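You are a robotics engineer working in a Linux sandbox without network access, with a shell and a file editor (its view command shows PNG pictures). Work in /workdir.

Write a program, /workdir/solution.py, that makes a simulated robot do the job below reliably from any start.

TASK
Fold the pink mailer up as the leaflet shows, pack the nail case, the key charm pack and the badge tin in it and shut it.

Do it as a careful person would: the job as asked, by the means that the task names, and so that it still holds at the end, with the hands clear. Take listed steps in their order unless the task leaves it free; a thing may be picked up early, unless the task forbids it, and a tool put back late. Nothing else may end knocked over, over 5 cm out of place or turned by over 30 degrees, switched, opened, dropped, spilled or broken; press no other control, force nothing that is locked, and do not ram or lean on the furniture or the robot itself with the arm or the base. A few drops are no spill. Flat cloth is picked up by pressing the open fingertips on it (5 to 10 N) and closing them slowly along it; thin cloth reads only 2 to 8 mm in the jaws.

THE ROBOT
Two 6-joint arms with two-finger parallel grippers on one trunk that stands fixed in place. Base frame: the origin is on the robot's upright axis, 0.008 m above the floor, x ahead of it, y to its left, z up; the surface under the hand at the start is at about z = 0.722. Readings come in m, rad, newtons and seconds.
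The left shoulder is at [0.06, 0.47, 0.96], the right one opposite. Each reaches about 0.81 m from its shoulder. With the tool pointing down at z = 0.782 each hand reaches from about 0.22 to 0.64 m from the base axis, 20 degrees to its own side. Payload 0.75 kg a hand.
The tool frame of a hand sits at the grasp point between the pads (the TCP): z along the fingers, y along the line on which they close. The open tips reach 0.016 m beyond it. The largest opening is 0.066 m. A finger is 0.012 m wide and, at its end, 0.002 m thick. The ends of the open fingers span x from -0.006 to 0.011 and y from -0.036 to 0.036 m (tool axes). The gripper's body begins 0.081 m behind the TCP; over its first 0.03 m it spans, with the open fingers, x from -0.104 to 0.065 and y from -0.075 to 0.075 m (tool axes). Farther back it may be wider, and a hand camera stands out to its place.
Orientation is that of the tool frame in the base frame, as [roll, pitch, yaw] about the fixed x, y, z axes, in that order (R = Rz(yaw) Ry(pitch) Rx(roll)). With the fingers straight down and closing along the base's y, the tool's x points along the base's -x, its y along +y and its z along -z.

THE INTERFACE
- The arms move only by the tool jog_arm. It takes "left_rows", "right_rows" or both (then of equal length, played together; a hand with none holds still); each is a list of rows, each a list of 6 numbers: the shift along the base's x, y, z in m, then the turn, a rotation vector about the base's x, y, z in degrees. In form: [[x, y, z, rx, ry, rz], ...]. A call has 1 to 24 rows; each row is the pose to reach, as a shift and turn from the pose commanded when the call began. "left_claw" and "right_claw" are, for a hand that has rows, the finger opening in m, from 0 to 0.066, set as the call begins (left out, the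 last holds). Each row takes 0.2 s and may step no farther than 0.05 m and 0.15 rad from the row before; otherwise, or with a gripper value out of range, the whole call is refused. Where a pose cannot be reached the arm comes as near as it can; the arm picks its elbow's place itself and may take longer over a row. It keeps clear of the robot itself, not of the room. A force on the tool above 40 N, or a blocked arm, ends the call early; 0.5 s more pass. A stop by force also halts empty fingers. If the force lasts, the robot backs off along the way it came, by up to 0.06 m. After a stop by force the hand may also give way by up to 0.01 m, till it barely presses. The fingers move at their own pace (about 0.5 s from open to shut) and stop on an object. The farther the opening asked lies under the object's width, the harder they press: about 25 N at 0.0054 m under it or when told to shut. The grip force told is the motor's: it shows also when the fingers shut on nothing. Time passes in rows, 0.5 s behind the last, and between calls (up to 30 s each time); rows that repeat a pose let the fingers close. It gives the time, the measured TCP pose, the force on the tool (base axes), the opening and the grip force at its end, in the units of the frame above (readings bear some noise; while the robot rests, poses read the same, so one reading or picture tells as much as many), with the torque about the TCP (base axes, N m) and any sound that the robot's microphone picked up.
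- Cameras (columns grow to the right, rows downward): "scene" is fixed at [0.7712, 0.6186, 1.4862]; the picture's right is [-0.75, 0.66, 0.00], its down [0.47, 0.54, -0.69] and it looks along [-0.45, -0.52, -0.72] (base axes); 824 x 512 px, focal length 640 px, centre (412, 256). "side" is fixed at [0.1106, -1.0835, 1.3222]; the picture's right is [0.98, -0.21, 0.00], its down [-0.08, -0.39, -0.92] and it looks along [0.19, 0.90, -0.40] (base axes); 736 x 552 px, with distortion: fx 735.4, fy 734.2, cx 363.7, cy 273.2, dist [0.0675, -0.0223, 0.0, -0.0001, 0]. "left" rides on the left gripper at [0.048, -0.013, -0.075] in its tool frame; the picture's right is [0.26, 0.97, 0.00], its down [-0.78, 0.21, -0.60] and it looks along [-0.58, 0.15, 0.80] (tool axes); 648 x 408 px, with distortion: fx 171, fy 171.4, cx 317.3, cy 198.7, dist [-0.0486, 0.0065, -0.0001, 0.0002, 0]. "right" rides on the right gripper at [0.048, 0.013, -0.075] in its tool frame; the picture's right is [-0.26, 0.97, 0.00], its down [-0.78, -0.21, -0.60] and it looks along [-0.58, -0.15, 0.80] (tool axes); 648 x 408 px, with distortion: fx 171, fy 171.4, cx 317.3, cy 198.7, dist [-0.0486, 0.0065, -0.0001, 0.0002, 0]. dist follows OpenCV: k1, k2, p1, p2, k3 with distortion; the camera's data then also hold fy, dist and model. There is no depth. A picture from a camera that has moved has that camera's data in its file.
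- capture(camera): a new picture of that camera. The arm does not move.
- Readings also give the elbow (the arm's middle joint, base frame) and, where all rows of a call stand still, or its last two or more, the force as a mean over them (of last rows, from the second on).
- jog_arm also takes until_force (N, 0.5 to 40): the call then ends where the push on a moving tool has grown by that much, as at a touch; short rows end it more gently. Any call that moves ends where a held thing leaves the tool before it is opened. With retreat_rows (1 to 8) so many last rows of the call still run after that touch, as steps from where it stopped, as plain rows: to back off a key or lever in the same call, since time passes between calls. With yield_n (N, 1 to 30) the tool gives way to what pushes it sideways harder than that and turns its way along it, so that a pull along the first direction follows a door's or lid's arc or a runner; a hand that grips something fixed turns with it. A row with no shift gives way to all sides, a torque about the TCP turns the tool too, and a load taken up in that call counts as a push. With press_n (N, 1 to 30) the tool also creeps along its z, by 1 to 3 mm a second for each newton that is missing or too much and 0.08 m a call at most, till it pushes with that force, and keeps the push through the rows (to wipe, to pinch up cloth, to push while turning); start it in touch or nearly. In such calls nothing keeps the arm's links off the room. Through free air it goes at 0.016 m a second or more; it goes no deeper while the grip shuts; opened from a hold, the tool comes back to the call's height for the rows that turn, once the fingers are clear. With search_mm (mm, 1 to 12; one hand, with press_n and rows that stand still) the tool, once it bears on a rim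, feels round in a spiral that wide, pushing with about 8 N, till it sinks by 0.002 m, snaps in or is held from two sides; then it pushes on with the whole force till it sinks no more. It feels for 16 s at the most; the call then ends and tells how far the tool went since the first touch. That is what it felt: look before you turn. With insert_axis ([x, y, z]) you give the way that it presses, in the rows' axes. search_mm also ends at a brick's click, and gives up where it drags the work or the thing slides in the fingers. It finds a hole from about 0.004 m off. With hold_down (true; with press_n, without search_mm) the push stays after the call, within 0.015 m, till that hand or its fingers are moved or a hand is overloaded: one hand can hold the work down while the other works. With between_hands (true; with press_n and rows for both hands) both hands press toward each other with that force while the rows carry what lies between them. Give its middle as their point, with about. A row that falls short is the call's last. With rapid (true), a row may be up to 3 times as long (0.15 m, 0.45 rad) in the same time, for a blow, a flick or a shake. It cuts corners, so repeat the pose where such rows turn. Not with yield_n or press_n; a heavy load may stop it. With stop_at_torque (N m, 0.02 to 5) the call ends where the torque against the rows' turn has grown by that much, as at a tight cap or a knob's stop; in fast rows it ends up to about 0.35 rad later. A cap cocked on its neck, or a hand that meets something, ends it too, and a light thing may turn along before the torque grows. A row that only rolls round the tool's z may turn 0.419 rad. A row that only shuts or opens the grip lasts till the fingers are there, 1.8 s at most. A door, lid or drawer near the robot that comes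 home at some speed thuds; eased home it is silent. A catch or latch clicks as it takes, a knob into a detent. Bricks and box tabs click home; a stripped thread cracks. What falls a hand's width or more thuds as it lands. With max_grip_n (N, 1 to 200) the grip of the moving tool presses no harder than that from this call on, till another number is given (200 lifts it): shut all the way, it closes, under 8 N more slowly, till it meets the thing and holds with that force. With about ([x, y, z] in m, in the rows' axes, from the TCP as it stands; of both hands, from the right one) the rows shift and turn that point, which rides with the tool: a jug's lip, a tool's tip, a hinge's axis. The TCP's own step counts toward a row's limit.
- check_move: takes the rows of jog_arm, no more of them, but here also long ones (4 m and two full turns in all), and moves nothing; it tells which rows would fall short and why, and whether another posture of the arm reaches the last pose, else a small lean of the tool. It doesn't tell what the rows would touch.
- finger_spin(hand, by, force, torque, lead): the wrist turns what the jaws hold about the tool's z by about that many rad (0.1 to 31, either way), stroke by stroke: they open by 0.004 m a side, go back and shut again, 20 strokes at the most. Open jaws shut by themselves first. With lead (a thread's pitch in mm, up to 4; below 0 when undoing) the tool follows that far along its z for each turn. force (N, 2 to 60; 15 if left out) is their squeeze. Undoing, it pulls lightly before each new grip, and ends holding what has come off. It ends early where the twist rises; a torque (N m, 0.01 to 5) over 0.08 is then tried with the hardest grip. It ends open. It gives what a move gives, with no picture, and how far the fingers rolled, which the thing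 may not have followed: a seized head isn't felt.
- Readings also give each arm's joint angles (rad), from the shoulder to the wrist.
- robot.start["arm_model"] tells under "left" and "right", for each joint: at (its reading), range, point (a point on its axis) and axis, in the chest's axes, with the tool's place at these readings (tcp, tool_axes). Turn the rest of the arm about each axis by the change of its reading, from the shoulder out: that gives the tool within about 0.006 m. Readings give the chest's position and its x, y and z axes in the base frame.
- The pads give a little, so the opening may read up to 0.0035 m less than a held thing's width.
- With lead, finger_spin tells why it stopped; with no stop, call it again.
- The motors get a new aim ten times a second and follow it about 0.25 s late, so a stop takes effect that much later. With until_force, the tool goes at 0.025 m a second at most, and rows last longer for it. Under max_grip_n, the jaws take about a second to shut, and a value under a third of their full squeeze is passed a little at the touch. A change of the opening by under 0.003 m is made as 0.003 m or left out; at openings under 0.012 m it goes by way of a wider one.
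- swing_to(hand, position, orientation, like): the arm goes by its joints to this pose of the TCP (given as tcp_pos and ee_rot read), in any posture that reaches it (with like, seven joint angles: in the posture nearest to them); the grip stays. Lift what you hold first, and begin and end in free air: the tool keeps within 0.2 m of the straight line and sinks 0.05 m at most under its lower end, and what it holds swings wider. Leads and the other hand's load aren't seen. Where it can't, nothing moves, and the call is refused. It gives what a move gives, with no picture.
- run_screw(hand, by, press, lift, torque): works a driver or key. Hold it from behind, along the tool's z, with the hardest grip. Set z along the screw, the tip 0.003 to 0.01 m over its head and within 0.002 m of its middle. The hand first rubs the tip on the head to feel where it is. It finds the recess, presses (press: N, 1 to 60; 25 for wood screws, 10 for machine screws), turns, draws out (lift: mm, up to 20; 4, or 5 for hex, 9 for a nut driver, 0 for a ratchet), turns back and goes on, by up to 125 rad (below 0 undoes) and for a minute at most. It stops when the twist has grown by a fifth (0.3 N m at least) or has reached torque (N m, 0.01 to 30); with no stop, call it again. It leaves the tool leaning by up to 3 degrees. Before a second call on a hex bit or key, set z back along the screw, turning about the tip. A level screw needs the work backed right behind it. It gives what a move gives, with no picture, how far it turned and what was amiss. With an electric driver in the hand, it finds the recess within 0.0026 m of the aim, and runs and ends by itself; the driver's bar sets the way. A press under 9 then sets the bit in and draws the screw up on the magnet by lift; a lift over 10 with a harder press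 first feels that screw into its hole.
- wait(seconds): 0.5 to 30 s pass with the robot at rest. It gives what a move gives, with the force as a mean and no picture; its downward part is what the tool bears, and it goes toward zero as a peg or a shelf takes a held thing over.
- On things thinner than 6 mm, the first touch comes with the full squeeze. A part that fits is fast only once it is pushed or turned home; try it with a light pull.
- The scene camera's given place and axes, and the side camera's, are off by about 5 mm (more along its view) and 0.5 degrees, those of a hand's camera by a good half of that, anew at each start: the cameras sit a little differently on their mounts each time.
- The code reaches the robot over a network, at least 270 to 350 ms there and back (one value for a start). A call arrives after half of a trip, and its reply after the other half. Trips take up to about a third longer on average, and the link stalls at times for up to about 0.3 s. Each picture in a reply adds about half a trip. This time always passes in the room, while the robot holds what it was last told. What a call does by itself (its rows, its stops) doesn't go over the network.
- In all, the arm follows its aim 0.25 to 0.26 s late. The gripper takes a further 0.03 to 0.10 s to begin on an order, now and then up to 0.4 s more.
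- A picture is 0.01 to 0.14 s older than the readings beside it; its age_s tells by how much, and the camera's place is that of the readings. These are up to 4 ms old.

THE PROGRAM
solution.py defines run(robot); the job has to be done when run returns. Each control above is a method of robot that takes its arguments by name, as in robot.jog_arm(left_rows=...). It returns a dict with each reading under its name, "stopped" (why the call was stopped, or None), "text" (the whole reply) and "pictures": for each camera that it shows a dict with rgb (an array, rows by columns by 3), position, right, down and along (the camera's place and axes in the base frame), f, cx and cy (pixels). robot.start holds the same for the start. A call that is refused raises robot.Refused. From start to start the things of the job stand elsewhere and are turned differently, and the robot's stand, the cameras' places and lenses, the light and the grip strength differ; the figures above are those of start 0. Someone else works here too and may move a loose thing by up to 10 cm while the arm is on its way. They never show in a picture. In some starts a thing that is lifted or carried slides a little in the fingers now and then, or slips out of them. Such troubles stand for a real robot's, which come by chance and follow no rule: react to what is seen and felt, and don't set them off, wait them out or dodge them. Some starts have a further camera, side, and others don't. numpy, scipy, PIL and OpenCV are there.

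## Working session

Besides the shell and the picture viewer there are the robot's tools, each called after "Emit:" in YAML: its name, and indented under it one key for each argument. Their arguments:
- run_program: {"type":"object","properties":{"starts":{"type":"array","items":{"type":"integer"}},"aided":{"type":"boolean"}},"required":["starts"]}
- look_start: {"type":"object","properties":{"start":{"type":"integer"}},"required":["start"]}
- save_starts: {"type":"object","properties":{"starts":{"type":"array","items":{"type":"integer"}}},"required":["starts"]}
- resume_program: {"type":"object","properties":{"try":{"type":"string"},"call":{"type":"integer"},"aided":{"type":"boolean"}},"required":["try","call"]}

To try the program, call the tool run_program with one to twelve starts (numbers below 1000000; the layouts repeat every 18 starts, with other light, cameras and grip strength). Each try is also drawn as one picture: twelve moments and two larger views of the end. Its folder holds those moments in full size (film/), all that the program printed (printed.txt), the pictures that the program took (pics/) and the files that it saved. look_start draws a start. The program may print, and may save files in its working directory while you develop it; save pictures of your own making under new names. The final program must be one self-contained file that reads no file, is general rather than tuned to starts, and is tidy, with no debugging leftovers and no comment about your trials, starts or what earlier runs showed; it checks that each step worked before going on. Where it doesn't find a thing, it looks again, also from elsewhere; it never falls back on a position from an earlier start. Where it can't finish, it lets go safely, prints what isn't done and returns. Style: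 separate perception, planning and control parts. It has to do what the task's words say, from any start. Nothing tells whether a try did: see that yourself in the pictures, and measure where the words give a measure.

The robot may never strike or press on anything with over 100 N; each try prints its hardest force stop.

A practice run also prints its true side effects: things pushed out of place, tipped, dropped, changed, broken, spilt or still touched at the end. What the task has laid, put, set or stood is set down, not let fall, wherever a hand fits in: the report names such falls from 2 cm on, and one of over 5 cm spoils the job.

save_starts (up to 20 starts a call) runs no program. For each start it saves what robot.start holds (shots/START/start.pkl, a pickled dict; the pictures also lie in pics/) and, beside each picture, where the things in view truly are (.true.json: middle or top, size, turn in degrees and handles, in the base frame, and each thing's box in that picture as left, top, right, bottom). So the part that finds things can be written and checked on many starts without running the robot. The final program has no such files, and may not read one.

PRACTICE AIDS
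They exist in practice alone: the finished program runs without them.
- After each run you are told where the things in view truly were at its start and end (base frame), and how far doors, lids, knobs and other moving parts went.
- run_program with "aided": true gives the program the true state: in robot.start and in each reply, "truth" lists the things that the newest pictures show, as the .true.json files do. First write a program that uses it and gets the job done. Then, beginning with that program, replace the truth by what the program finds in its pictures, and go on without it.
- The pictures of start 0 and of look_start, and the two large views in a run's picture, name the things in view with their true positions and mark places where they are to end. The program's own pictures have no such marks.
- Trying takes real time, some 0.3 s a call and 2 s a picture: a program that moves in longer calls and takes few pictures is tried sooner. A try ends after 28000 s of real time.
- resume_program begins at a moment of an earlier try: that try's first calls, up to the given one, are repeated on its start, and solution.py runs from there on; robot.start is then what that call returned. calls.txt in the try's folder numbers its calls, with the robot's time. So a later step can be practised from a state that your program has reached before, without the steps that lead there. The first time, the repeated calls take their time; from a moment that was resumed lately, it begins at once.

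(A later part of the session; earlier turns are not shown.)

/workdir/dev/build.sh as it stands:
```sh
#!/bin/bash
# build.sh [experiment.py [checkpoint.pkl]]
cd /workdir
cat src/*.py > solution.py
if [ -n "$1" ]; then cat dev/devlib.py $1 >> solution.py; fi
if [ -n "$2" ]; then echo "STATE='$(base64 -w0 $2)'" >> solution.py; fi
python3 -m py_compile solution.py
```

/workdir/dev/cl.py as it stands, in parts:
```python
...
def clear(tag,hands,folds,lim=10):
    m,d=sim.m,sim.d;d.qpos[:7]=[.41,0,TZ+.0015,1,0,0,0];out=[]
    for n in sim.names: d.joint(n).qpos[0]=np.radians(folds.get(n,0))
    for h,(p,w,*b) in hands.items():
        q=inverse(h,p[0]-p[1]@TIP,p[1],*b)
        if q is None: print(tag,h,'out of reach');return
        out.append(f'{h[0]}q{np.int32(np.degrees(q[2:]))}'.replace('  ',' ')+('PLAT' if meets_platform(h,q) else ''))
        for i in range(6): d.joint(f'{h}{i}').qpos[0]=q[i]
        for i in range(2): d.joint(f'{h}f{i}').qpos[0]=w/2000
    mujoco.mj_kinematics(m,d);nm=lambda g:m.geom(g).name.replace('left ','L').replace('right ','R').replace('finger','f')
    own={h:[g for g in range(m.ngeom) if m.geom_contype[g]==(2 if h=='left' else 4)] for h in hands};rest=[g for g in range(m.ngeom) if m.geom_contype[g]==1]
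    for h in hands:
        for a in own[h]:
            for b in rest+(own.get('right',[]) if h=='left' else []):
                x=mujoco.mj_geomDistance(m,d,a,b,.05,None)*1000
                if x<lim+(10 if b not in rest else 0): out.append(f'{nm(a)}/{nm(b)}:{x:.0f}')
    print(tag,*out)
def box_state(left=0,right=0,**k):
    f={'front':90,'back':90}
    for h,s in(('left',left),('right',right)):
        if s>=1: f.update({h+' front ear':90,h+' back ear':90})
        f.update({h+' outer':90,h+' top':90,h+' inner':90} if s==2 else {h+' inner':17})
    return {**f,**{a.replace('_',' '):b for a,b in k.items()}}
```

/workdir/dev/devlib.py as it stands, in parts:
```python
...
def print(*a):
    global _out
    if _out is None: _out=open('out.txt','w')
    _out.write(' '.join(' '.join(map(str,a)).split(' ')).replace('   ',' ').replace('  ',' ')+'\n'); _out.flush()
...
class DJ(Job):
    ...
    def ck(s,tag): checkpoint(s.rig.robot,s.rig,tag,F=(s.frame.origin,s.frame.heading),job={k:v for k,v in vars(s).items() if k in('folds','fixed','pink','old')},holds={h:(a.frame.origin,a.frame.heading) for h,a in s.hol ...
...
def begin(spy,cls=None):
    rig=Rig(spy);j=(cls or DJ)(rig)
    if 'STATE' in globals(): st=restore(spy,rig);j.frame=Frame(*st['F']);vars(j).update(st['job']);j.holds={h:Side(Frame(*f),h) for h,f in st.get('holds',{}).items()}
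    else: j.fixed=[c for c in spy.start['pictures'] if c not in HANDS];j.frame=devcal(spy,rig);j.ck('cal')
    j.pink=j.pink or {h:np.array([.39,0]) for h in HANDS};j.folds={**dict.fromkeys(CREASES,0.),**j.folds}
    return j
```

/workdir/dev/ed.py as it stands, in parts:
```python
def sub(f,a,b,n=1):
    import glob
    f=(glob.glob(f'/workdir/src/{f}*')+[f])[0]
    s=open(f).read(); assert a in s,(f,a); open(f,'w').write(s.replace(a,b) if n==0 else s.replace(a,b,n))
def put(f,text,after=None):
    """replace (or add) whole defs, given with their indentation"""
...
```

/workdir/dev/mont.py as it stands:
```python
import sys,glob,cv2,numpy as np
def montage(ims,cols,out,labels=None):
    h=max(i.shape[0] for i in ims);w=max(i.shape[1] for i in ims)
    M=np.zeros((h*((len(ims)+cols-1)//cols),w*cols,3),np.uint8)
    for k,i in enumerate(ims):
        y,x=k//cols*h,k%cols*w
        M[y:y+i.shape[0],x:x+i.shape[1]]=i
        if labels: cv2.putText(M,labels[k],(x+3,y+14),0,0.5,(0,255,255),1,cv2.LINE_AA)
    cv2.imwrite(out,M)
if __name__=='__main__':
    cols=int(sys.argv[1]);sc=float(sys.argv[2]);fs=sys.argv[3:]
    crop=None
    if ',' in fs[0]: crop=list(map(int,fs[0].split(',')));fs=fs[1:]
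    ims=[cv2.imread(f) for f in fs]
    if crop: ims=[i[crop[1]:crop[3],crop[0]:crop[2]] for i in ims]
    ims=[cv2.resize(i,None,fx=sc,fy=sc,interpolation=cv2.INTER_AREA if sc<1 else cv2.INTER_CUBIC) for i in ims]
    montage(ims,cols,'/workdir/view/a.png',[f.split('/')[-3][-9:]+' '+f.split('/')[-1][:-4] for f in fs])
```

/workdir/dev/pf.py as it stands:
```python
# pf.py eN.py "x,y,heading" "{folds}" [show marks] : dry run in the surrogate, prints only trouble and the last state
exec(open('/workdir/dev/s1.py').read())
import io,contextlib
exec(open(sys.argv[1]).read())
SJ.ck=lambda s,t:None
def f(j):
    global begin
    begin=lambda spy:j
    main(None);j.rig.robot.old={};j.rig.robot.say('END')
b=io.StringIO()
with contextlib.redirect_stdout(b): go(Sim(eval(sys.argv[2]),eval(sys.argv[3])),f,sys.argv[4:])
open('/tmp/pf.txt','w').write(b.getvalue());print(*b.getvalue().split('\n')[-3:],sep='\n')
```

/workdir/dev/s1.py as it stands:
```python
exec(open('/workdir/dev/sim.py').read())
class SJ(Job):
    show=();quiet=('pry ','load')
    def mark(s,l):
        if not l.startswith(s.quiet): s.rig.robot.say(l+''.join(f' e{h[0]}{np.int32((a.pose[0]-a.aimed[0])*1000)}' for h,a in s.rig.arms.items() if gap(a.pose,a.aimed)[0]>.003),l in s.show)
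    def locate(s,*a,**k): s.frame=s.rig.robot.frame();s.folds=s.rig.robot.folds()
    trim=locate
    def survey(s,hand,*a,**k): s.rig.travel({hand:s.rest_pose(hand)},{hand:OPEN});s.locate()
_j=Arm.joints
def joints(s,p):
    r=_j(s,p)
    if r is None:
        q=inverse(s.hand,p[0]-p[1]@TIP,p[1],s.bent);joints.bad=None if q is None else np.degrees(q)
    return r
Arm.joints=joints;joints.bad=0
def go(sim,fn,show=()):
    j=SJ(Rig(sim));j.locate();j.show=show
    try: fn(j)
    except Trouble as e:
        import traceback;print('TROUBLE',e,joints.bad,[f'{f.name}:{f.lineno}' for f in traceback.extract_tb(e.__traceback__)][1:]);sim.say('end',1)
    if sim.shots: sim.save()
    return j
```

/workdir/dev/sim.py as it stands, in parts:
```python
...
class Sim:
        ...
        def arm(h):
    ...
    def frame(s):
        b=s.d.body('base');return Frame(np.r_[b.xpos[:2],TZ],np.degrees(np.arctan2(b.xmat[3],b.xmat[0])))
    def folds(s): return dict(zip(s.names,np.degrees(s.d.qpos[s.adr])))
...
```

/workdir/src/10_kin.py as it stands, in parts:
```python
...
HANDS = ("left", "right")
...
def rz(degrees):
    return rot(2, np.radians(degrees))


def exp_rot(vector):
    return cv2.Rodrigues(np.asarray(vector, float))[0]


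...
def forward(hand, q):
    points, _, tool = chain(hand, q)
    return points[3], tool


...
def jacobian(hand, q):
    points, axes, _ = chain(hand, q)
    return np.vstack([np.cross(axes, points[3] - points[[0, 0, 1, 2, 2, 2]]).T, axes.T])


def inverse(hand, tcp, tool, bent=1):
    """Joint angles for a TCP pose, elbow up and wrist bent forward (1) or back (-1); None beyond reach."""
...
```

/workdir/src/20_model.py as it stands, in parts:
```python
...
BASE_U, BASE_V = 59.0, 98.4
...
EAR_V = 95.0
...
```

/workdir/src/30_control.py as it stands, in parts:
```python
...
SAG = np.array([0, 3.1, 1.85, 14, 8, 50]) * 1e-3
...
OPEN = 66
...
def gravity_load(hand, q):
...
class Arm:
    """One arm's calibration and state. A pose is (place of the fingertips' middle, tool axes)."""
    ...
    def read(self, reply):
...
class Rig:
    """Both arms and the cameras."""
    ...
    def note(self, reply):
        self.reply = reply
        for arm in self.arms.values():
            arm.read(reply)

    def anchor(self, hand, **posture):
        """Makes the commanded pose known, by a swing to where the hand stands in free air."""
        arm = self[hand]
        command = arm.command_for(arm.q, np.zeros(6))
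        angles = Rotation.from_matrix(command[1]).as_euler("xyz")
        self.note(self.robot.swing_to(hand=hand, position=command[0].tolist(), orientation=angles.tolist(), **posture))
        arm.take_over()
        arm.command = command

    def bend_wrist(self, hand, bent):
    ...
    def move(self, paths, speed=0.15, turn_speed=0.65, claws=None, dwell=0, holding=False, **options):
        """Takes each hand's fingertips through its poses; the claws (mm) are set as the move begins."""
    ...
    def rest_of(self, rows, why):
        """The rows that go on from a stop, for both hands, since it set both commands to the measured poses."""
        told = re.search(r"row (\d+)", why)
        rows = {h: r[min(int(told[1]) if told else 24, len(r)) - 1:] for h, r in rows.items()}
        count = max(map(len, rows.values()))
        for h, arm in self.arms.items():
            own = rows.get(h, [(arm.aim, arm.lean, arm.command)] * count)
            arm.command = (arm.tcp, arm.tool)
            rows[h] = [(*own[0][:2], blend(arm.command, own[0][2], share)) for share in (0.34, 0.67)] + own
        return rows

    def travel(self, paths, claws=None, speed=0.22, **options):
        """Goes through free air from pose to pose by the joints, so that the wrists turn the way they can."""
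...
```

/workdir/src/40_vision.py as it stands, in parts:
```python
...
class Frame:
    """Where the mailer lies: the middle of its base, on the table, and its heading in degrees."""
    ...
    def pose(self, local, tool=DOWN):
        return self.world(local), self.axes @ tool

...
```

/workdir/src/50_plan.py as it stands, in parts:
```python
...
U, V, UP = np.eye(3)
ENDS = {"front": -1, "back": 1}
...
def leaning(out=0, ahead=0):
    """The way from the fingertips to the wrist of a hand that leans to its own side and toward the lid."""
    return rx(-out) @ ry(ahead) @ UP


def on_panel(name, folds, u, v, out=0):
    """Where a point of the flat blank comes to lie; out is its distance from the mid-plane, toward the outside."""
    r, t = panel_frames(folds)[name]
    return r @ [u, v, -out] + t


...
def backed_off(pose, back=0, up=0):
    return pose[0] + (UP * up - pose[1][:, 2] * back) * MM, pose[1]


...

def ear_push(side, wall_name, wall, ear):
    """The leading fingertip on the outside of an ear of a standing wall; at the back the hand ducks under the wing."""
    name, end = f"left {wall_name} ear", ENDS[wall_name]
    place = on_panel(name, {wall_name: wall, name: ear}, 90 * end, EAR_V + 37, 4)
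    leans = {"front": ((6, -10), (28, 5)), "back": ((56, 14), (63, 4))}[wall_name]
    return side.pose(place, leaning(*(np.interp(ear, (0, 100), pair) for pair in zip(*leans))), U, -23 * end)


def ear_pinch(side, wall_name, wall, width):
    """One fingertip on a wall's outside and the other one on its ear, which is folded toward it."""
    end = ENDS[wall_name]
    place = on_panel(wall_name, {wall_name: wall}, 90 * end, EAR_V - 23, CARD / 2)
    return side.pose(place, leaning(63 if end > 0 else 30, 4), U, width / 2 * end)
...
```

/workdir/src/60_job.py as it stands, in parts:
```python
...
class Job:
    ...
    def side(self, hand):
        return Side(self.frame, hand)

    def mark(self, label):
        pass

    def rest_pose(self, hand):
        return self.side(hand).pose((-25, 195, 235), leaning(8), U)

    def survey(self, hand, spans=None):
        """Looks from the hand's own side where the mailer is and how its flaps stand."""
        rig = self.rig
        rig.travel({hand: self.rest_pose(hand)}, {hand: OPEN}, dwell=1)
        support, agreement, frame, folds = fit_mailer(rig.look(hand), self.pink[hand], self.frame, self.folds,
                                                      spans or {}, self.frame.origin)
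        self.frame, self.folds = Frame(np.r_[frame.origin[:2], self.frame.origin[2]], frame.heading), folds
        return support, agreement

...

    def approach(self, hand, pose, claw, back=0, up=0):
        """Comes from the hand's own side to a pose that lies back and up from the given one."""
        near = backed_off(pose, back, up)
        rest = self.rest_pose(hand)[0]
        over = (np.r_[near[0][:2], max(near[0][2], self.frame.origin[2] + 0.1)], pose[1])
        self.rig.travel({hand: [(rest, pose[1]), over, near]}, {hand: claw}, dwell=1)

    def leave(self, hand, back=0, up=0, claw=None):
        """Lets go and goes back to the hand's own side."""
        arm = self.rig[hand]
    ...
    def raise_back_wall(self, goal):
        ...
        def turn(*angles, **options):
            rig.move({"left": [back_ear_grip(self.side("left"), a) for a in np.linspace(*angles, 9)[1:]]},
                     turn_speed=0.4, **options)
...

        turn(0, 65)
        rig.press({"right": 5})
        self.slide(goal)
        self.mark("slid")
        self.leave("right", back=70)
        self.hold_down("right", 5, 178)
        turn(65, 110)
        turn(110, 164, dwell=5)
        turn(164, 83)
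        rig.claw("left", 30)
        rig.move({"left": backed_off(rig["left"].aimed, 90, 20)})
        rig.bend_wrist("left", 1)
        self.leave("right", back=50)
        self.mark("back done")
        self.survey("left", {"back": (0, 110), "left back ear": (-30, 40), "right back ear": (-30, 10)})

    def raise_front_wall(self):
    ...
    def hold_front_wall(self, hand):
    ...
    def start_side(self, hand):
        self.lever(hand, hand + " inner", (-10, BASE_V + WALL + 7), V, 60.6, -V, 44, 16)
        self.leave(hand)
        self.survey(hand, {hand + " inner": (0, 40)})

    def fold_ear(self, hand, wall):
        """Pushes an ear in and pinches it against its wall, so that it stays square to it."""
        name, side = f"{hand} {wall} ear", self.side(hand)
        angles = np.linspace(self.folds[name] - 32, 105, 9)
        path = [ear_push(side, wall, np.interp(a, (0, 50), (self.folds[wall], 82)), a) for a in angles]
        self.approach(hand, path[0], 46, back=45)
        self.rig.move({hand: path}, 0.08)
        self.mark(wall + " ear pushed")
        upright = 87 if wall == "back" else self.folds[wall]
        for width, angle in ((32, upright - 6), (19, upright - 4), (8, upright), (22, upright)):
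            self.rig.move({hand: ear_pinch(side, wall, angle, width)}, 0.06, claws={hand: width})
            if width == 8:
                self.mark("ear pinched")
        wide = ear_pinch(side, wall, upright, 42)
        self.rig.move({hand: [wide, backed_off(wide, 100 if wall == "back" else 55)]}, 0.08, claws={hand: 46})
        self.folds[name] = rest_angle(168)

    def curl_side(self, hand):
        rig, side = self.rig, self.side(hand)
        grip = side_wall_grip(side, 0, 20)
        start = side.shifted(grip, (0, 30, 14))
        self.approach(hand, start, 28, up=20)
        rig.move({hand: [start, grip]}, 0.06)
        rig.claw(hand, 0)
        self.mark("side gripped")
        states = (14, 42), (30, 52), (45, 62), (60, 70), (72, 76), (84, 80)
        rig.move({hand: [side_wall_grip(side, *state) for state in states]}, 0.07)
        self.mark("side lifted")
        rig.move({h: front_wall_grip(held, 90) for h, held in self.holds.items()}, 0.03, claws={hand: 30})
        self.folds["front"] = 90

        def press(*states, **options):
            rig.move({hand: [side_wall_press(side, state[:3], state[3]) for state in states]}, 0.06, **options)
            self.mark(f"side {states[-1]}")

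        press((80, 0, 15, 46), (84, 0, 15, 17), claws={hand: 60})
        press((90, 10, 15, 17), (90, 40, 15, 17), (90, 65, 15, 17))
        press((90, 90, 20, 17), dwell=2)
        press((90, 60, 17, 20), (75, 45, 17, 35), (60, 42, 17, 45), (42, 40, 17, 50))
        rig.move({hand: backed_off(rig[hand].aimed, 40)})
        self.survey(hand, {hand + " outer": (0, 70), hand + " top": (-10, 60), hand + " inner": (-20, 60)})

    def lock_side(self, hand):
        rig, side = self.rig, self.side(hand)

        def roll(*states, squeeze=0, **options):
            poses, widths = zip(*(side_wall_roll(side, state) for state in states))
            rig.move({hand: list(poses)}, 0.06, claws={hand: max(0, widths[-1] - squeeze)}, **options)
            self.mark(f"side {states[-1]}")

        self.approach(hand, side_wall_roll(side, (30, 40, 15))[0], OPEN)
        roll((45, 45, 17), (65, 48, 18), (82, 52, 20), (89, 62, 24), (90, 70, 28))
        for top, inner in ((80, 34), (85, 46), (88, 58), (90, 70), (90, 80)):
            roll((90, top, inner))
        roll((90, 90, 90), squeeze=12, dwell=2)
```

```bash
cd /workdir
cat > /tmp/p.py <<'E'
exec(open('dev/ed.py').read())
sub('60','''        turn(110, 164, dwell=5)
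''','''        turn(110, 166)
        rig.wait(25)
        self.mark("back crept")
''')
put('30','''
    def wait(self, seconds):
        self.note(self.robot.wait(seconds=seconds))
''','claw')
sub('60','''        for top, inner in ((80, 34)''','''        rig[hand].push = -4 * UP
        for top, inner in ((80, 34)''')
sub('60','''        press((90, 90, 20, 17), dwell=2)
''','''        rig[hand].push = -4 * UP
        press((90, 85, 35, 17), dwell=2)
        rig[hand].push = 0 * UP
''')
sub('60','''        self.survey(hand, {hand + " outer": (0, 70), hand + " top": (-10, 60), hand + " inner": (-20, 60)})''',
'''        self.folds.update({hand + " outer": 49, hand + " top": 38, hand + " inner": 24})
        self.survey(hand, {hand + " outer": (0, 70)})''')
sub('60','''        self.leave(hand)
        self.survey(hand, {hand + " inner": (0, 40)})''','''        self.survey(hand, {hand + " inner": (0, 40)})''')
E
python3 /tmp/p.py
cat > dev/e15.py <<'E'
def main(spy):
    j=begin(spy)
    j.raise_back_wall(Frame((.41,0,j.frame.origin[2]),0)); j.ck('back')
    j.raise_front_wall(); j.ck('front')
    j.hold_front_wall('left'); j.survey('right'); j.ck('held')
    for w in('front','back'): j.fold_ear('right',w)
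    j.survey('right',{'back':(55,90)});j.start_side('right'); j.ck('ears')
    j.curl_side('right'); j.ck('curl')
    j.lock_side('right'); j.ck('lock')
    j.leave('right',up=60,claw=30);j.folds.update({'right '+n:90 for n in('outer','top','inner')});j.survey('right');j.mark('end');j.ck('end')
E
python3 dev/pf.py dev/e15.py .316,0.006,1 "{}" >/dev/null; cut -c1-200 /tmp/pf.txt | head -24; python3 -c "
import pickle;print({k:(v if k!='T' and k!='arms' else '') for k,v in pickle.load(open('runs/016_start8/ck_cal.pkl','rb')).items()})"
```

```text
levered t19 (318,5,1) tilt0 lbe=18 | Lback ear/Lf1:9 back/Lf1:22 Lback ear/Lf0:20
ear gripped t49 (318,5,1) tilt0 lbe=44 | base/Rf0:5 base/Rf1:5 Lback ear/Lf0:11 Lback ear/Lf1:13
back 65 t53 (320,5,1) tilt0 back=66 lid=-3 lbe=13 rw=-1 | base/Rf0:8 base/Rf1:6 Lback ear/Lf0:9 Lback ear/Lf1:10
slid er[-4  3  0] t57 (407,1,-0) tilt0 back=63 lbe=7 | base/Rf0:7 base/Rf1:14 Lback ear/Lf0:10 Lback ear/Lf1:10
back 110 el[2 2 3] t71 (409,-1,-1) tilt0 back=108 lid=2 lbe=-12 | base/Rf1:6 Lback ear/Lf0:10 Lback ear/Lf1:13 base/Rf0:1 Rinner/Rf1:5 Rinner/Rf0:6
back 166 el[12  4 10] er[ 5 -3  0] t75 (415,-3,-1) tilt0 back=161 lid=4 lbe=-42 lw=-2 rbe=-60 | Lback ear/Lf0:13 Lback ear/Lf1:13 Rinner/Rf0:13 Rinner/Rf1:5
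back crept el[16  8  8] t100 (410,-2,-1) tilt0 back=154 lbe=-35 rbe=-58 | Lback ear/Lf0:17 Lback ear/Lf1:15 Rinner/Rf0:13 Rinner/Rf1:8
back 83 el[-1  1 -2] t106 (406,-2,-0) tilt3 front=-2 back=81 lid=-3 lbe=-3 lo=-2 rfe=-2 rbe=-1 rw=1 ro=-20 rt=5 ri=12 | Lback ear/Lf0:13 Lback ear/Lf1:14 Rinner/Rf0:11 Rinner/Rf1:15
back done t118 (406,1,-0) tilt0 back=72 lid=-2 lbe=12 lo=0 rfe=1 ro=0 rt=-0 ri=0 | Rinner/Rf0:5 Rinner/Rf1:5
levered t139 (406,1,-0) tilt0 front=9 lid=-4 | front/Rf1:8 base/Rf1:23 front/Rf0:9
levered t153 (406,1,-1) tilt0 front=14 rbe=2 | base/Rf1:24 front/Rf0:18
front touched el[-6  0 -2] t166 (406,0,-1) tilt0 front=10 back=73 lid=-2 | Router/Rf0:10 Router/Rf1:10 front/Lf1:4
front 60 t169 (408,-0,-1) tilt0 front=59 back=75 | front/Lf1:4 Router/Rf0:7 Router/Rf1:7
front 168 el[-3 -4  7] er[ 0 -3  0] t172 (412,-2,-2) tilt0 front=152 lfe=-26 rfe=-26 | front/Lf1:13 Router/Rf0:15 Router/Rf1:15
front done t182 (412,1,-2) tilt0 front=72 back=72 lfe=-1 rfe=-1 | front/Lf1:12 Router/Rf0:16 Router/Rf1:16
front held el[-2 -2  0] t197 (412,-2,-1) tilt1 front=78 back=76 | front/Lf0:11 front/Lf1:13
front ear pushed el[-2 -2  0] t205 (414,-2,-0) tilt0 back=72 lfe=2 rfe=107 | front/Lf0:11 front/Lf1:14 Rfront ear/Rf1:1
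ear pinched t207 (413,2,-1) tilt0 front=81 lid=-3 rfe=178 | front/Lf0:12 front/Lf1:15 front/Rf0:6 Rfront ear/Rf1:4
back ear pushed el[-2  1 -3] t217 (411,2,-1) tilt0 front=79 back=83 lid=-1 rfe=93 rbe=98 | front/Lf0:12 front/Lf1:15 front/Rf0:4 Rfront ear/Rf1:2 Rback ear/Rf0:1
ear pinched el[-2  1 -3] t220 (412,3,-1) tilt0 back=86 lid=1 rbe=165 | front/Lf0:6 front/Lf1:8 Rback ear/Rf0:3 back/Rf1:5
levered el[ -4   5 -10] t246 (406,12,0) tilt4 back=65 lid=-4 lbe=14 lw=-0 lo=-5 lt=-1 rbe=85 ro=4 rt=-2 ri=13 | front/Lf0:14 front/Lf1:14 Rback ear/Rf0:3 back/Rf1:2 Rinner/Rf1:11 Rtop/Rf1:14 Rinner/Rf
levered el[ -4   5 -10] t261 (405,14,0) tilt5 lbe=17 ri=23 | front/Lf0:15 front/Lf1:59 Lfront ear/Lf0:0 Rtop/Rf1:20 Rinner/Rf0:26 front/Lroot0:5 base/Lf1:87 Lfront ear/Lroot0:0 Rfront ear/Rroot1:34 Rf
side gripped el[ -4   7 -11] er[0 1 3] t274 (405,15,1) tilt6 back=71 lid=-1 lo=-1 rw=-1 ri=26 | front/Lf0:11 front/Lf1:12 front/Lroot0:1 Rinner/Rf1:11 Rinner/Rf0:14
side lifted el[ 0  8 -9] er[5 0 7] t278 (416,14,6) tilt10 front=92 back=69 tuck=2 lbe=15 lo=-5 lt=-3 li=-2 rfe=92 rbe=89 ro=88 rt=-10 ri=9 | front/Lf0:11 front/Lroot0:1 front/Lf1:14 Rinner/Rf0:14 Rinn
{'arms': '', 'T': '', 'n': 29, 'F': (array([0.31668435, 0.0064367 , 0.73653088]), np.float64(1.5144822101473925)), 'job': {'folds': {}, 'fixed': ['scene', 'side']}}
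```

```bash
cd /workdir && cat > dev/e15.py <<'E'
def main(spy):
    j=begin(spy)
    j.raise_back_wall(Frame((.41,0,j.frame.origin[2]),0)); j.ck('back')
    j.raise_front_wall(); j.ck('front')
    for h in HANDS: j.start_side(h)
    j.hold_front_wall('left'); j.survey('right'); j.ck('held')
    for w in('front','back'): j.fold_ear('right',w)
    j.survey('right',{'back':(55,90)}); j.ck('ears')
    j.curl_side('right'); j.ck('curl')
    j.lock_side('right'); j.ck('lock')
    j.leave('right',up=60,claw=30);j.folds.update({'right '+n:90 for n in('outer','top','inner')});j.survey('right');j.mark('end');j.ck('end')
E
dev/build.sh dev/e15.py runs/016_start8/ck_cal.pkl
```

```text
(no output)
```

Emit:
resume_program:
  try: "016_start8"
  call: 29
  aided: true

```text
start 8: the program ran to its end; ended at 446 s after 186 calls; force stops 0; side effects: order box front is still touched; picture: runs/032_start8/film.png
truly, at the start (base frame, m): pink mailer middle [0.322, 0.01, 0.737], turned -88.0 degrees; nail case middle [0.356, -0.318, 0.744], turned 114.0 degrees; pink mailer inside top [0.326, 0.01, 0.739], turned -88.0 degrees; key charm pack middle [0.466, -0.349, 0.745], turned 92.0 degrees; badge tin middle [0.431, 0.263, 0.745], turned 9.0 degrees; pink mailer right inner wall middle [0.33, -0.189, 0.737], turned to 0.0 degrees (shut 90.0, open 0.0); pink mailer right wall top middle [0.328, -0.155, 0.737], turned to 0.0 degrees (shut 90.0, open 0.0); pink mailer right outer wall middle [0.327, -0.12, 0.737], turned to -0.0 degrees (shut 90.0, open 0.0); pink mailer front wall middle [0.232, 0.006, 0.737], turned to -0.0 degrees (shut 90.0, open 0.0); pink mailer right front ear middle [0.238, -0.115, 0.737], turned to -0.0 degrees (shut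 90.0, open 0.0); pink mailer left front ear middle [0.228, 0.127, 0.737], turned to -0.0 degrees (shut 90.0, open 0.0); pink mailer left outer wall middle [0.316, 0.14, 0.737], turned to -0.0 degrees (shut 90.0, open 0.0); pink mailer right back ear middle [0.416, -0.108, 0.737], turned to 0.0 degrees (shut 90.0, open 0.0); pink mailer left wall top middle [0.315, 0.175, 0.737], turned to 0.0 degrees (shut 90.0, open 0.0); pink mailer back wall middle [0.412, 0.014, 0.737], turned to -0.0 degrees (shut 90.0, open 0.0); pink mailer left back ear middle [0.406, 0.135, 0.737], turned to 0.0 degrees (shut 90.0, open 0.0)
truly, at the end (base frame, m): pink mailer middle [0.417, 0.003, 0.738], turned -92.0 degrees; nail case middle [0.356, -0.318, 0.744], turned 114.0 degrees; pink mailer inside top [0.421, 0.003, 0.739], turned -92.0 degrees; key charm pack middle [0.466, -0.349, 0.745], turned 92.0 degrees; badge tin middle [0.434, 0.268, 0.745], turned 11.0 degrees; pink mailer left front ear middle [0.36, 0.126, 0.768], turned to -2.9 degrees (shut 90.0, open 0.0); pink mailer front wall middle [0.358, 0.005, 0.769], turned to 89.5 degrees (shut 90.0, open 0.0); pink mailer left outer wall middle [0.421, 0.133, 0.738], turned to 0.6 degrees (shut 90.0, open 0.0); pink mailer left wall top middle [0.422, 0.168, 0.738], turned to -0.0 degrees (shut 90.0, open 0.0); pink mailer left back ear middle [0.485, 0.122, 0.767], turned to -7.5 degrees (shut 90.0, open 0.0); pink mailer back wall middle [0.478, 0.001, 0.769], turned to 86.2 degrees (shut 90.0, open 0.0); pink mailer left inner wall middle [0.423, 0.201, 0.748], turned to 16.5 degrees (shut 90.0, open 0.0); pink mailer left lid wing middle [0.488, 0.111, 0.858], turned to 0.1 degrees (shut 90.0, open 0.0); pink mailer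 lid middle [0.485, 0.001, 0.858], turned to -0.6 degrees (shut 90.0, open 0.0); pink mailer right front ear middle [0.382, -0.09, 0.768], turned to 91.3 degrees (shut 90.0, open 0.0); pink mailer right lid wing middle [0.482, -0.109, 0.858], turned to 0.0 degrees (shut 90.0, open 0.0)
truly, parts that move: pink mailer right inner wall turns from 90 (shut) to 0 (open) degrees: 0 at the start, 0 to 43.1 on the way, 18.2 at the end; pink mailer right wall top turns from 90 (shut) to 0 (open) degrees: 0 at the start, -0.3 to 2.7 on the way, 0 at the end; pink mailer right outer wall turns from 90 (shut) to 0 (open) degrees: -0 at the start, -4.4 to 0.7 on the way, 0.2 at the end; pink mailer front wall turns from 90 (shut) to 0 (open) degrees: -0 at the start, -0 to 143.5 on the way, 89.5 at the end; pink mailer right front ear turns from 90 (shut) to 0 (open) degrees: -0 at the start, -14 to 172 on the way, 91.3 at the end; pink mailer left front ear turns from 90 (shut) to 0 (open) degrees: -0 at the start, -13.9 to 1 on the way, -2.9 at the end; pink mailer left outer wall turns from 90 (shut) to 0 (open) degrees: -0 at the start, -0 to 1.1 on the way, 0.6 at the end; pink mailer right back ear turns from 90 (shut) to 0 (open) degrees: 0 at the start, -29.1 to 12.7 on the way, 2.2 at the end
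```

```bash
cd /workdir && dev/o 200
```

```text
== runs/032_start8
31 trim [109.0, 1.0] d[-5.3 -4. 1.9] -0.4 
 C:q9/w53.0 11:q8/w52.6 22:q10/w52.3 33:q9/w51.9 44:q8/w51.9 
42 levered t79 (321,10,2) lbe=17 | l w61 q0 F[ 8 -12 -5] e[2 0 1]
50 survey [205.0, 0.98] d[-6.8 -3.2 1.9] -0.6 (321,10,2) 
56 ear gripped t116 (321,9,2) lbe=43 | l w2 q33 F[-15 8 7] e[1 0 1] r w66 q0 F[ 5 5 15] e[-1 1 -2]
58 back 65 t121 (321,9,2) bw=64 lbe=12 | l w2 q33 F[ 5 -3 2] e[ 1 0 -2] r w66 q0 F[ 5 5 15] e[-1 1 -2]
61 slid t126 (412,5,-1) | l w2 q33 F[-16 4 6] e[-1 0 0] r w66 q0 F[-13 -10 11] e[-3 0 0]
69 back 110 t143 (413,6,-1 tilt1) lbe=-7 | l w2 q33 F[13 -3 -9] e[1 0 2] r w66 q0 F[ 2 3 19] e[0 2 0]
71 back 166 t148 (412,5,0) lbe=-32 rbe=-21 | l w5 q33 F[12 0 -2] e[10 4 9] r w66 q0 F[ 2 3 18] e[0 2 0]
73 back crept t174 (412,5,-1) rbe=-29 row=-2 | l w5 q33 F[11 -1 -3] e[9 3 9] r w66 q0 F[ 2 3 19] e[0 2 0]
76 back 83 t182 (412,5,-1 tilt1) bw=83 lbe=1 rbe=-14 row=-3 | l w2 q33 F[-14 3 6] e[-1 0 0] r w66 q0 F[ 1 3 19] e[0 2 0]
83 back done t198 (412,5,-1) lbe=-8 row=0 |
85 survey [232.0, 0.98] d[-6.8 -4.2 0.5] -0.4 lbe:0/-8 (412,5,-1) 
CHECKPOINT back call 85
87 trim [112.0, 0.99] d[-5.3 -4.3 0.9] -0.5 
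 C:q8/w61.2 8:q7/w61.2 16:q9/w61.2 24:q8/w60.8 32:q9/w60.1 
98 levered t225 (413,4,0) fw=10 | r w66 q0 F[10 18 -5] e[-1 1 2]
104 trim [74.0, 0.99] d[-3.9 -6.6 1.2] -1.5 
106 front touched t242 (413,4,0) | l w56 q1 F[-12 21 8] e[-5 -4 4] r w0 q26 F[12 9 12] e[0 1 0]
108 front 60 t246 (413,4,0) fw=52 | l w57 q2 F[-5 3 -8] e[-10 -3 -5] r w0 q26 F[12 9 12] e[0 1 0]
110 front 168 t250 (417,0,-1) fw=144 lfe=-14 rfe=-14 | l w55 q0 F[-16 25 17] e[-6 -8 14] r w0 q26 F[12 4 14] e[ 3 -4 0]
115 front done t262 (417,1,-1) fw=78 lfe=-3 rfe=-3 |
117 survey [214.0, 0.94] d[-7.4 -4.5 1.2] -0.9 lbe:0/-8 (417,1,-1) 
CHECKPOINT front call 117
119 trim [67.0, 0.96] d[-5.9 -5.3 -0.2] -0.8 lbe:0/-8
 C:q9/w60.1 11:q9/w59.7 22:q9/w59.3 33:q10/w58.5 44:q9/w58.1 
130 levered t290 (417,0,-1) liw=17 | l w66 q0 F[ 11 -10 -5] e[1 0 0]
132 survey [206.0, 0.95] d[-7.1 -4.1 -0.2] -0.8 lbe:-0/-8 (417,0,-1) 
134 trim [123.0, 0.93] d[-6.1 -4.2 0.2] -0.9 
 C:q9/w58.1 11:q9/w58.1 22:q9/w58.1 33:q8/w58.1 44:q8/w58.1 
145 levered t320 (419,1,-1) riw=17 | r w66 q0 F[12 10 -6] e[ 1 0 -1]
147 survey [246.0, 0.94] d[-5.5 -4.4 0.2] -0.9 lbe:-0/-8 (419,1,-1) 
153 front held t339 (420,1,-1) fw=81 | l w2 q33 F[ 5 -7 11] e[ 0 -1 0]
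155 survey [221.0, 0.95] d[-6.2 -4.2 0.2] -1.1 lbe:-0/-8 (420,1,-1) 
CHECKPOINT held call 155
158 front ear pushed t348 (424,6,2) rfe=105 | l w2 q34 F[ 3 -5 9] e[1 0 0] r w46 q0 F[-11 -10 4] e[ 0 -1 -1]
NOTE 161 ['stopped in row 1 (right hand): the held thing left the tool; the commanded pose is now the measured one']
163 ear pinched t356 (419,4,0) bw=81 fw=83 rfe=172 | l w2 q33 F[ 7 -9 7] e[0 1 0] r w9 q5 F[ 12 11 -14] e[0 0 0]
168 back ear pushed t367 (418,4,-2 tilt1) bw=115 l=-4 rbe=13 rfe=100 row=-4 rwt=3 | l w2 q33 F[0 0 9] e[0 3 0] r w45 q0 F[11 -3 4] e[15 -6 13]
172 ear pinched t372 (416,4,-2 tilt1) bw=104 l=-1 rbe=7 row=-2 | l w2 q33 F[0 0 4] e[-1 3 0] r w8 q0 F[-15 -7 8] e[ 5 2 12]
176 survey [219.0, 0.94] d[-6. -3.7 0.2] -0.7 lbe:-0/-8 rfe:88/100 (414,2,-3 tilt1) bw=88 rbe=2 rwt=1
CHECKPOINT ears call 176
180 side gripped t390 (420,9,0) riw=22 row=-0 | l w2 q33 F[0 2 8] e[0 6 0] r w0 q24 F[-10 -10 8] e[ 7 -4 10]
182 side lifted t394 (420,8,0) | l w2 q32 F[0 1 5] e[0 5 0] r w0 q24 F[-11 -13 -1] e[ 3 3 11]
185 side (84, 0, 15, 17) t398 (417,3,-1 tilt1) bw=86 fw=89 | l w2 q33 F[-11 11 3] e[-1 1 1] r w60 q0 F[2 3 5] e[ 3 4 12]
187 side (90, 65, 15, 17) t401 (417,3,-2 tilt1) | l w2 q33 F[-11 11 3] e[-1 1 1] r w60 q0 F[ -7 -16 1] e[ 4 6 12]
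189 side (90, 85, 35, 17) t403 (417,3,-2 tilt1) | l w2 q34 F[-10 11 3] e[-1 1 1] r w60 q0 F[2 3 5] e[2 1 5]
191 side (42, 40, 17, 50) t406 (417,3,-2 tilt1) | l w2 q33 F[-11 11 3] e[-1 1 1] r w60 q0 F[ 8 14 -3] e[4 5 9]
194 survey [220.0, 0.93] d[-7.9 -4. 0.2] -0.4 lbe:-0/-8 rfe:88/100 (417,3,-2 tilt1) 
CHECKPOINT curl call 194
197 side (90, 70, 28) t422 (417,3,-2 tilt1) riw=18 | l w2 q33 F[-11 12 3] e[-1 1 1] r w66 q0 F[-10 -12 4] e[ 3 5 10]
199 side (90, 80, 34) t424 (417,2,-2 tilt1) | l w2 q34 F[-11 11 2] e[-1 1 1] r w49 q0 F[-10 -14 1] e[1 1 3]
201 side (90, 85, 46) t426 (417,2,-2 tilt1) | l w2 q33 F[-10 12 3] e[-1 1 1] r w41 q0 F[-10 -14 2] e[0 0 5]
203 side (90, 88, 58) t429 (417,2,-2 tilt1) | l w2 q33 F[-10 12 2] e[-1 1 1] r w32 q0 F[-11 -14 3] e[-1 2 5]
205 side (90, 90, 70) t430 (417,2,-2 tilt1) | l w2 q32 F[-11 10 3] e[-1 1 1] r w24 q0 F[1 0 4] e[0 2 6]
207 side (90, 90, 80) t432 (417,2,-2 tilt1) | l w2 q33 F[-11 11 3] e[-1 1 1] r w17 q0 F[11 16 -6] e[0 2 6]
209 side (90, 90, 90) t434 (417,3,-2) rfe=92 | l w2 q33 F[-10 10 2] e[-1 1 0] r w2 q33 F[11 16 0] e[0 2 5]
CHECKPOINT lock call 209
214 survey [193.0, 0.94] d[-9.4 -3.3 0.2] -0.4 lbe:-0/-8 (417,3,-2) 
215 end t445 (417,3,-2) | l w2 q33 F[-9 10 2] e[-1 1 0]
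CHECKPOINT end call 215
```

```bash
cd /workdir && cat > /tmp/k.py <<'E'
exec(open('/workdir/dev/pre.py').read())
log=pickle.load(open('runs/032_start8/log.pkl','rb'))
for i in range(159,167):
    k,kw,r=log[i-29]
    if k=='capture':continue
    print(i,len(kw['right_rows']),np.array(kw['right_rows'][0][:3])*1e3,np.array(kw['right_rows'][-1][:3])*1e3,'->',np.array(r['right_tcp_pos'])*1e3,r['right_ft_force'],r['time_s'])
print(log[161-29][2]['text']);print([k for k in log[161-29][2]])
E
python3 /tmp/k.py; grep -h -B1 -A6 -i "check_move" runs/00*/calls.txt runs/00*/out.txt 2>/dev/null| head -20
```

```text
159 2 [-2.3 11.2 -4.3] [-3.7 20.3 -8.7] -> [364.2 -72.7 779. ] [-7.8, -11.1, 6.9] 350.3
160 2 [ 0.2  0.2 14.4] [-5.3  0.1 14.8] -> [358.2 -71.3 778.6] [13.7, 10.4, -8.0] 352.1
161 1 [-3.5 -0.2  0.7] [-3.5 -0.2  0.7] -> [353.4 -71.3 779.5] [-5.3, -5.0, 0.3] 354.4
162 3 [1.5 2.1 7.5] [ 4.5  6.  22.1] -> [353.4 -71.2 780.7] [12.6, 11.0, -14.3] 355.9
164 2 [  0.9  -2.5 -14.4] [  8.   -2.5 -14.7] -> [360.1 -68.9 788.1] [-14.1, -9.9, 3.1] 357.8
165 6 [10.1  0.1 -0.5] [ 12.9 -28.8  60. ] -> [379.3 -95.3 836.4] [11.1, 11.1, -7.6] 359.8
166 15 [  5.1 -27.8  31.8] [166.9 -62.3 -50.8] -> [ 543.5 -157.3  798.1] [-20.7, -5.8, 6.1] 363.9
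time_s: 354.4
left_tcp_pos: [0.3498, 0.0671, 0.7824]
left_ee_rot: [-2.953, -0.295, -1.754]
left_ft_force: [-3.0, 3.9, 1.1]
left_torque: [-0.33, -0.05, 0.08]
left_grip_width: 0.002
left_finger_force: 32.9
left_joint angles: [0.911, 0.579, 0.0, 1.758, 0.195, 0.473, 2.168]
left_elbow: [0.1911, 0.3009, 1.1778]
right_tcp_pos: [0.3534, -0.0713, 0.7795]
right_ee_rot: [-3.115, 0.509, -1.513]
right_ft_force: [-5.3, -5.0, 0.3]
right_torque: [0.08, -0.25, -0.18]
right_grip_width: 0.009
right_finger_force: 5.1
right_joint angles: [0.798, 0.597, 0.0, 1.801, 0.794, 0.499, -1.485]
right_elbow: [0.2121, -0.3141, 1.175]
right joints allow a turn about the tool's z of: [4.538, -1.571]
chest position: [-0.0002, 0.0002, 0.96]
chest axes: [[1.0, 0.0, 0.0001], [0.0, 1.0, 0.0], [-0.0001, 0.0, 1.0]]
stopped in row 1 (right hand): the held thing left the tool; the commanded pose is now the measured one
['stopped', 'text', 'time_s', 'left_tcp_pos', 'left_ee_rot', 'left_ft_force', 'left_torque', 'left_grip_width', 'left_finger_force', 'left_joint angles', 'left_elbow', 'right_tcp_pos', 'right_ee_rot', 'right_ft_force', 'right_torque', 'right_grip_width', 'right_finger_force', 'right_joint angles', 'right_elbow', "right joints allow a turn about the tool's z of", 'chest position', 'chest axes', 'stopped in row 1 (right hand)', 'truth', 'pictures']
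3 4.1 s wait
4 4.5 s check_move
5 5.0 s check_move
6 8.5 s jog_arm
7 8.9 s capture
8 12.5 s jog_arm
9 12.9 s capture
10 14.7 s jog_arm
11 15.1 s capture
```

```bash
cd /workdir && cat > dev/cmdest.py <<'E'
exec(open('/workdir/dev/pre.py').read())
def track(d,ck):
    log=pickle.load(open(d+'/log.pkl','rb'));st=pickle.load(open(ck,'rb'));cmd={h:st['arms'][h]['command'] for h in HANDS};n=st['n'];out=[];stops=0
    for i,(k,kw,r) in enumerate(log[1:],n+1):
        if k=='capture':continue
        stops+=bool(r['stopped'])
        for h in HANDS:
            a=Arm(h,r)
            if k=='swing_to' and kw['hand']==h: cmd[h]=(np.array(kw['position']),Rotation.from_euler('xyz',kw['orientation']).as_matrix())
            if h+'_rows' in kw: row=np.array(kw[h+'_rows'][-1]);cmd[h]=(cmd[h][0]+row[:3],exp_rot(np.radians(row[3:]))@cmd[h][1])
            if r['stopped']: cmd[h]=(a.tcp,a.tool)
            W=np.r_[r[h+'_ft_force'],r[h+'_torque']]
            out.append((i,h,stops,a.q,inverse(h,*cmd[h],a.bent)-a.q,jacobian(h,a.q).T@W,gravity_load(h,a.q)))
    return out
if __name__=='__main__':
    o=track('runs/032_start8','runs/016_start8/ck_cal.pkl');g=[x for x in o if x[2]==0];co=[]
    np.set_printoptions(precision=2)
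    for j in range(6):
        A=np.array([[x[5][j],x[6][j],x[1]=='left',x[1]=='right'] for x in g]);b=np.array([x[4][j] for x in g]);c=np.linalg.lstsq(A,b,rcond=None)[0];co.append(c);print(j,'K',round(-1/c[0]),'sag',c[1:]*1e3,'res mrad',round(np.std(b-A@c)*1e3,2),round(np.std(b)*1e3,2))
    co=np.array(co)
    for oo in(o,track('runs/030_start8','runs/025_start8/ck_held.pkl'),track('runs/031_start8','runs/030_start8/ck_curl.pkl')):
      for h in HANDS:
        for s in sorted({x[2] for x in oo}):
            e=np.array([co[:,0]*x[5]+co[:,1]*x[6]+co[:,2+(h=='right')]-x[4] for x in oo if x[1]==h and x[2]==s]);E=np.array([jacobian(h,x[3])@k for x,k in zip([x for x in oo if x[1]==h and x[2]==s],e)])*1e3
            print(h,s,len(e),'first',E[0].round(1),'mean',E.mean(0).round(1),'sd',E.std(0).round(1))
E
python3 dev/cmdest.py
```

```text
0 K 646 sag [-0.   -0.51 -1.38] res mrad 3.62 4.11
1 K 210 sag [  0.24 -15.94 -20.36] res mrad 11.6 24.0
2 K 461 sag [-5.96 14.29 16.44] res mrad 5.25 12.65
3 K 114 sag [-1.16  0.15  1.16] res mrad 6.0 8.48
4 K -3088 sag [-1.5   2.87 -1.22] res mrad 6.49 6.84
5 K 23 sag [-60.71   0.46   1.05] res mrad 7.34 8.52
left 0 102 first [-0.6 -0.1  0.1 10.4  5.2  2.7] mean [ 0.2  0.2 -0.1  0.8 -2.   1.2] sd [ 2.3  2.   6.5 11.5 11.7  6.7]
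left 1 35 first [  2.5  -3.6   8.6 -12.9 -13.1  -7.3] mean [  3.   -4.3  12.5 -19.6 -16.3  -4.1] sd [ 1.   2.6  6.  10.   7.3  2.7]
right 0 102 first [-0.1  0.4  0.2 -1.7 -2.9  0.2] mean [ 0.2  0.2  0.   0.7 -0.1 -0.3] sd [1.9 2.4 5.1 9.1 8.3 5.5]
right 1 35 first [  5.6   4.5  13.2  22.9 -19.6  -5.1] mean [ 3.9  1.6 10.3  6.1 -4.  -4.8] sd [ 3.2  3.3  8.6 18.4 20.4 13.1]
left 0 34 first [ -6.    5.5 -14.1  26.3  20.7  -5.2] mean [-0.1  1.6 -2.5  4.8 -0.2 -1.5] sd [1.3 1.4 4.8 6.3 6.9 3.1]
right 0 34 first [ -1.1  -1.4  -6.4 -13.7  11.1   9.3] mean [-0.1 -1.8 -2.2 -4.2  3.7 -2.6] sd [ 2.5  2.1  8.1 12.  10.4  8.1]
left 0 4 first [ 1.2 -0.5  4.4 -3.8 -5.7  3.1] mean [ 1.  -0.2  3.6 -2.6 -4.7  3. ] sd [0.2 0.3 0.6 1.2 0.7 1. ]
left 1 3 first [  2.6  -3.8   8.3 -14.1 -10.6  -0.6] mean [  2.9  -2.8   9.8 -14.  -12.2   1.7] sd [0.2 0.8 1.1 0.3 1.2 2. ]
left 2 6 first [  3.4  -4.1  10.  -16.3 -14.7  -3.9] mean [  3.4  -2.9  10.7 -16.1 -14.5   2. ] sd [0.6 0.7 0.8 1.3 1.  4.1]
right 0 4 first [-1.5 -1.6 -1.5 -4.7  4.9 -8.3] mean [ 2.1  0.3  7.  10.2 -6.  -4.4] sd [2.2 1.6 5.2 9.6 7.2 2.4]
right 1 3 first [ 2.2  2.2  8.1 15.3 -8.6 -3.4] mean [  3.9   2.3  11.   20.2 -12.6  -6. ] sd [1.9 1.8 6.  8.8 7.4 2.3]
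right 2 6 first [  2.8   2.2   9.3  17.1 -10.5  -4.5] mean [ 1.7  1.8  3.7 -0.3 -3.6 -4.1] sd [ 2.2  3.8  9.2 13.9 14.8  3.6]
```

```bash
cd /workdir
cat > /tmp/p.py <<'E'
exec(open('dev/ed.py').read())
put('30','''
    def halt(self):
        """After a stop the robot commands what holds the measured pose; that is known only roughly."""
        self.command = forward(self.hand, self.q - SAG * gravity_load(self.hand, self.q))
        self.adrift = True

    def take_over(self, keep_aim=False):
        """Goes on from the measured pose; an aim that is kept is taken up again with the next move."""
        self.halt()
        self.slack = keep_aim
        if not keep_aim:
            self.aim = self.q
            self.lean = np.zeros(6)
            self.push = np.zeros(3)
''','read')
sub('30','''            arm.command = (arm.tcp, arm.tool)
''','''            arm.halt()
''')
sub('30','''        arm.command = command
''','''        arm.command, arm.adrift = command, False
''')
sub('60','''        rig.travel({hand: self.rest_pose(hand)}, {hand: OPEN}, dwell=1)
''','''        rig.travel({hand: self.rest_pose(hand)}, {hand: OPEN}, dwell=1)
        if rig[hand].adrift:
            rig.anchor(hand)
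''')
put('60','''
    def approach(self, hand, pose, claw, back=0, up=0):
        """Comes from the hand's own side to a pose that lies back and up from the given one."""
        near = backed_off(pose, back, up)
        over = (np.r_[near[0][:2], max(near[0][2], self.frame.origin[2] + 0.1)], pose[1])
        if self.rig[hand].adrift:
            self.rig.anchor(hand)
        self.rig.travel({hand: [(self.rest_pose(hand)[0], pose[1]), over, near]}, {hand: claw}, dwell=1)
''')
put('50','''
def ear_push(side, wall_name, wall, ear):
    """The leading fingertip on the outside of an ear of a standing wall.

    It begins low, where it doesn't tip the wall over; at the back the hand then ducks under the wing.
    """
    name, end = f"left {wall_name} ear", ENDS[wall_name]
    late = np.interp(ear, (50, 100), (0, 1))
    place = on_panel(name, {wall_name: wall, name: ear}, (BASE_U + 13 + 18 * late) * end, EAR_V + 46 - 9 * late, 4)
    turn = rz(-end * np.interp(ear, (0, 80), (30 if end > 0 else 15, 0)))
    return side.pose(place, turn @ leaning(46 + 17 * late if end > 0 else 14 + 14 * late, 4), turn @ U, -23 * end)
''')
sub('60','angles = np.linspace(self.folds[name] - 32, 105, 9)','angles = np.linspace(self.folds[name] - 26, 105, 11)')
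sub('60','np.interp(a, (0, 50), (self.folds[wall], 82))','np.interp(a, (0, 50), (self.folds[wall], 84))')
sub('dev/cl.py','if x<lim+','if x!=0 and x<lim+')
E
python3 /tmp/p.py
cat > /tmp/k.py <<'E'
exec(open('/workdir/dev/cl.py').read())
for w in('front','back'):
  n=f'left {w} ear'
  for a in(-36,0,25,50,65,80,105): clear(f'{w} push {a}',{'left':(ear_push(L,w,84,a),46)},{**box_state(front=84,back=86),n:max(a,0)})
E
python3 /tmp/k.py
```

```text
front push -36 lq[113 -21 26 42] Lf0/table:10 Lf0/Lfront ear:-2
front push 0 lq[111 -21 28 46] Lf0/Lfront ear:-7
front push 25 lq[107 -21 32 52] Lf0/Lfront ear:-9
front push 50 lq[101 -20 37 56] Lf0/Lfront ear:-10
front push 65 lq[101 -26 36 66] Lf0/Lfront ear:-8
front push 80 lq[101 -33 36 75] Lf0/Lfront ear:-4 Lf1/front:8 Lf1/Lfront ear:7
front push 105 lq[102 -43 34 84] Lf0/Lfront ear:-2 Lf1/front:5 Lf1/Lfront ear:6
back push -36 lq[ 28 -44 88 106] Lf0/table:5 Lf1/table:7
back push 0 lq[ 50 -45 80 114] Lf0/table:8 Lf1/Lback ear:-3 Lf1/Louter:8
back push 25 lq[ 69 -51 67 116] Lf0/table:10 Lf1/Lback ear:-1 Lf1/Louter:9
back push 50 lq[ 82 -58 56 117] Lbracket/Lwing:9 Lf1/Lback ear:-1
back push 65 lq[ 87 -69 54 123] Lf1/Lback ear:-1
back push 80 lq[ 92 -81 52 129] Lcam/Linner:9 Lf0/back:8 Lf0/Lback ear:8 Lf1/Lback ear:-1
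back push 105 lq[ 90 -87 56 134] Lcam/Linner:9 Lf0/back:8 Lf1/Lback ear:-0
```

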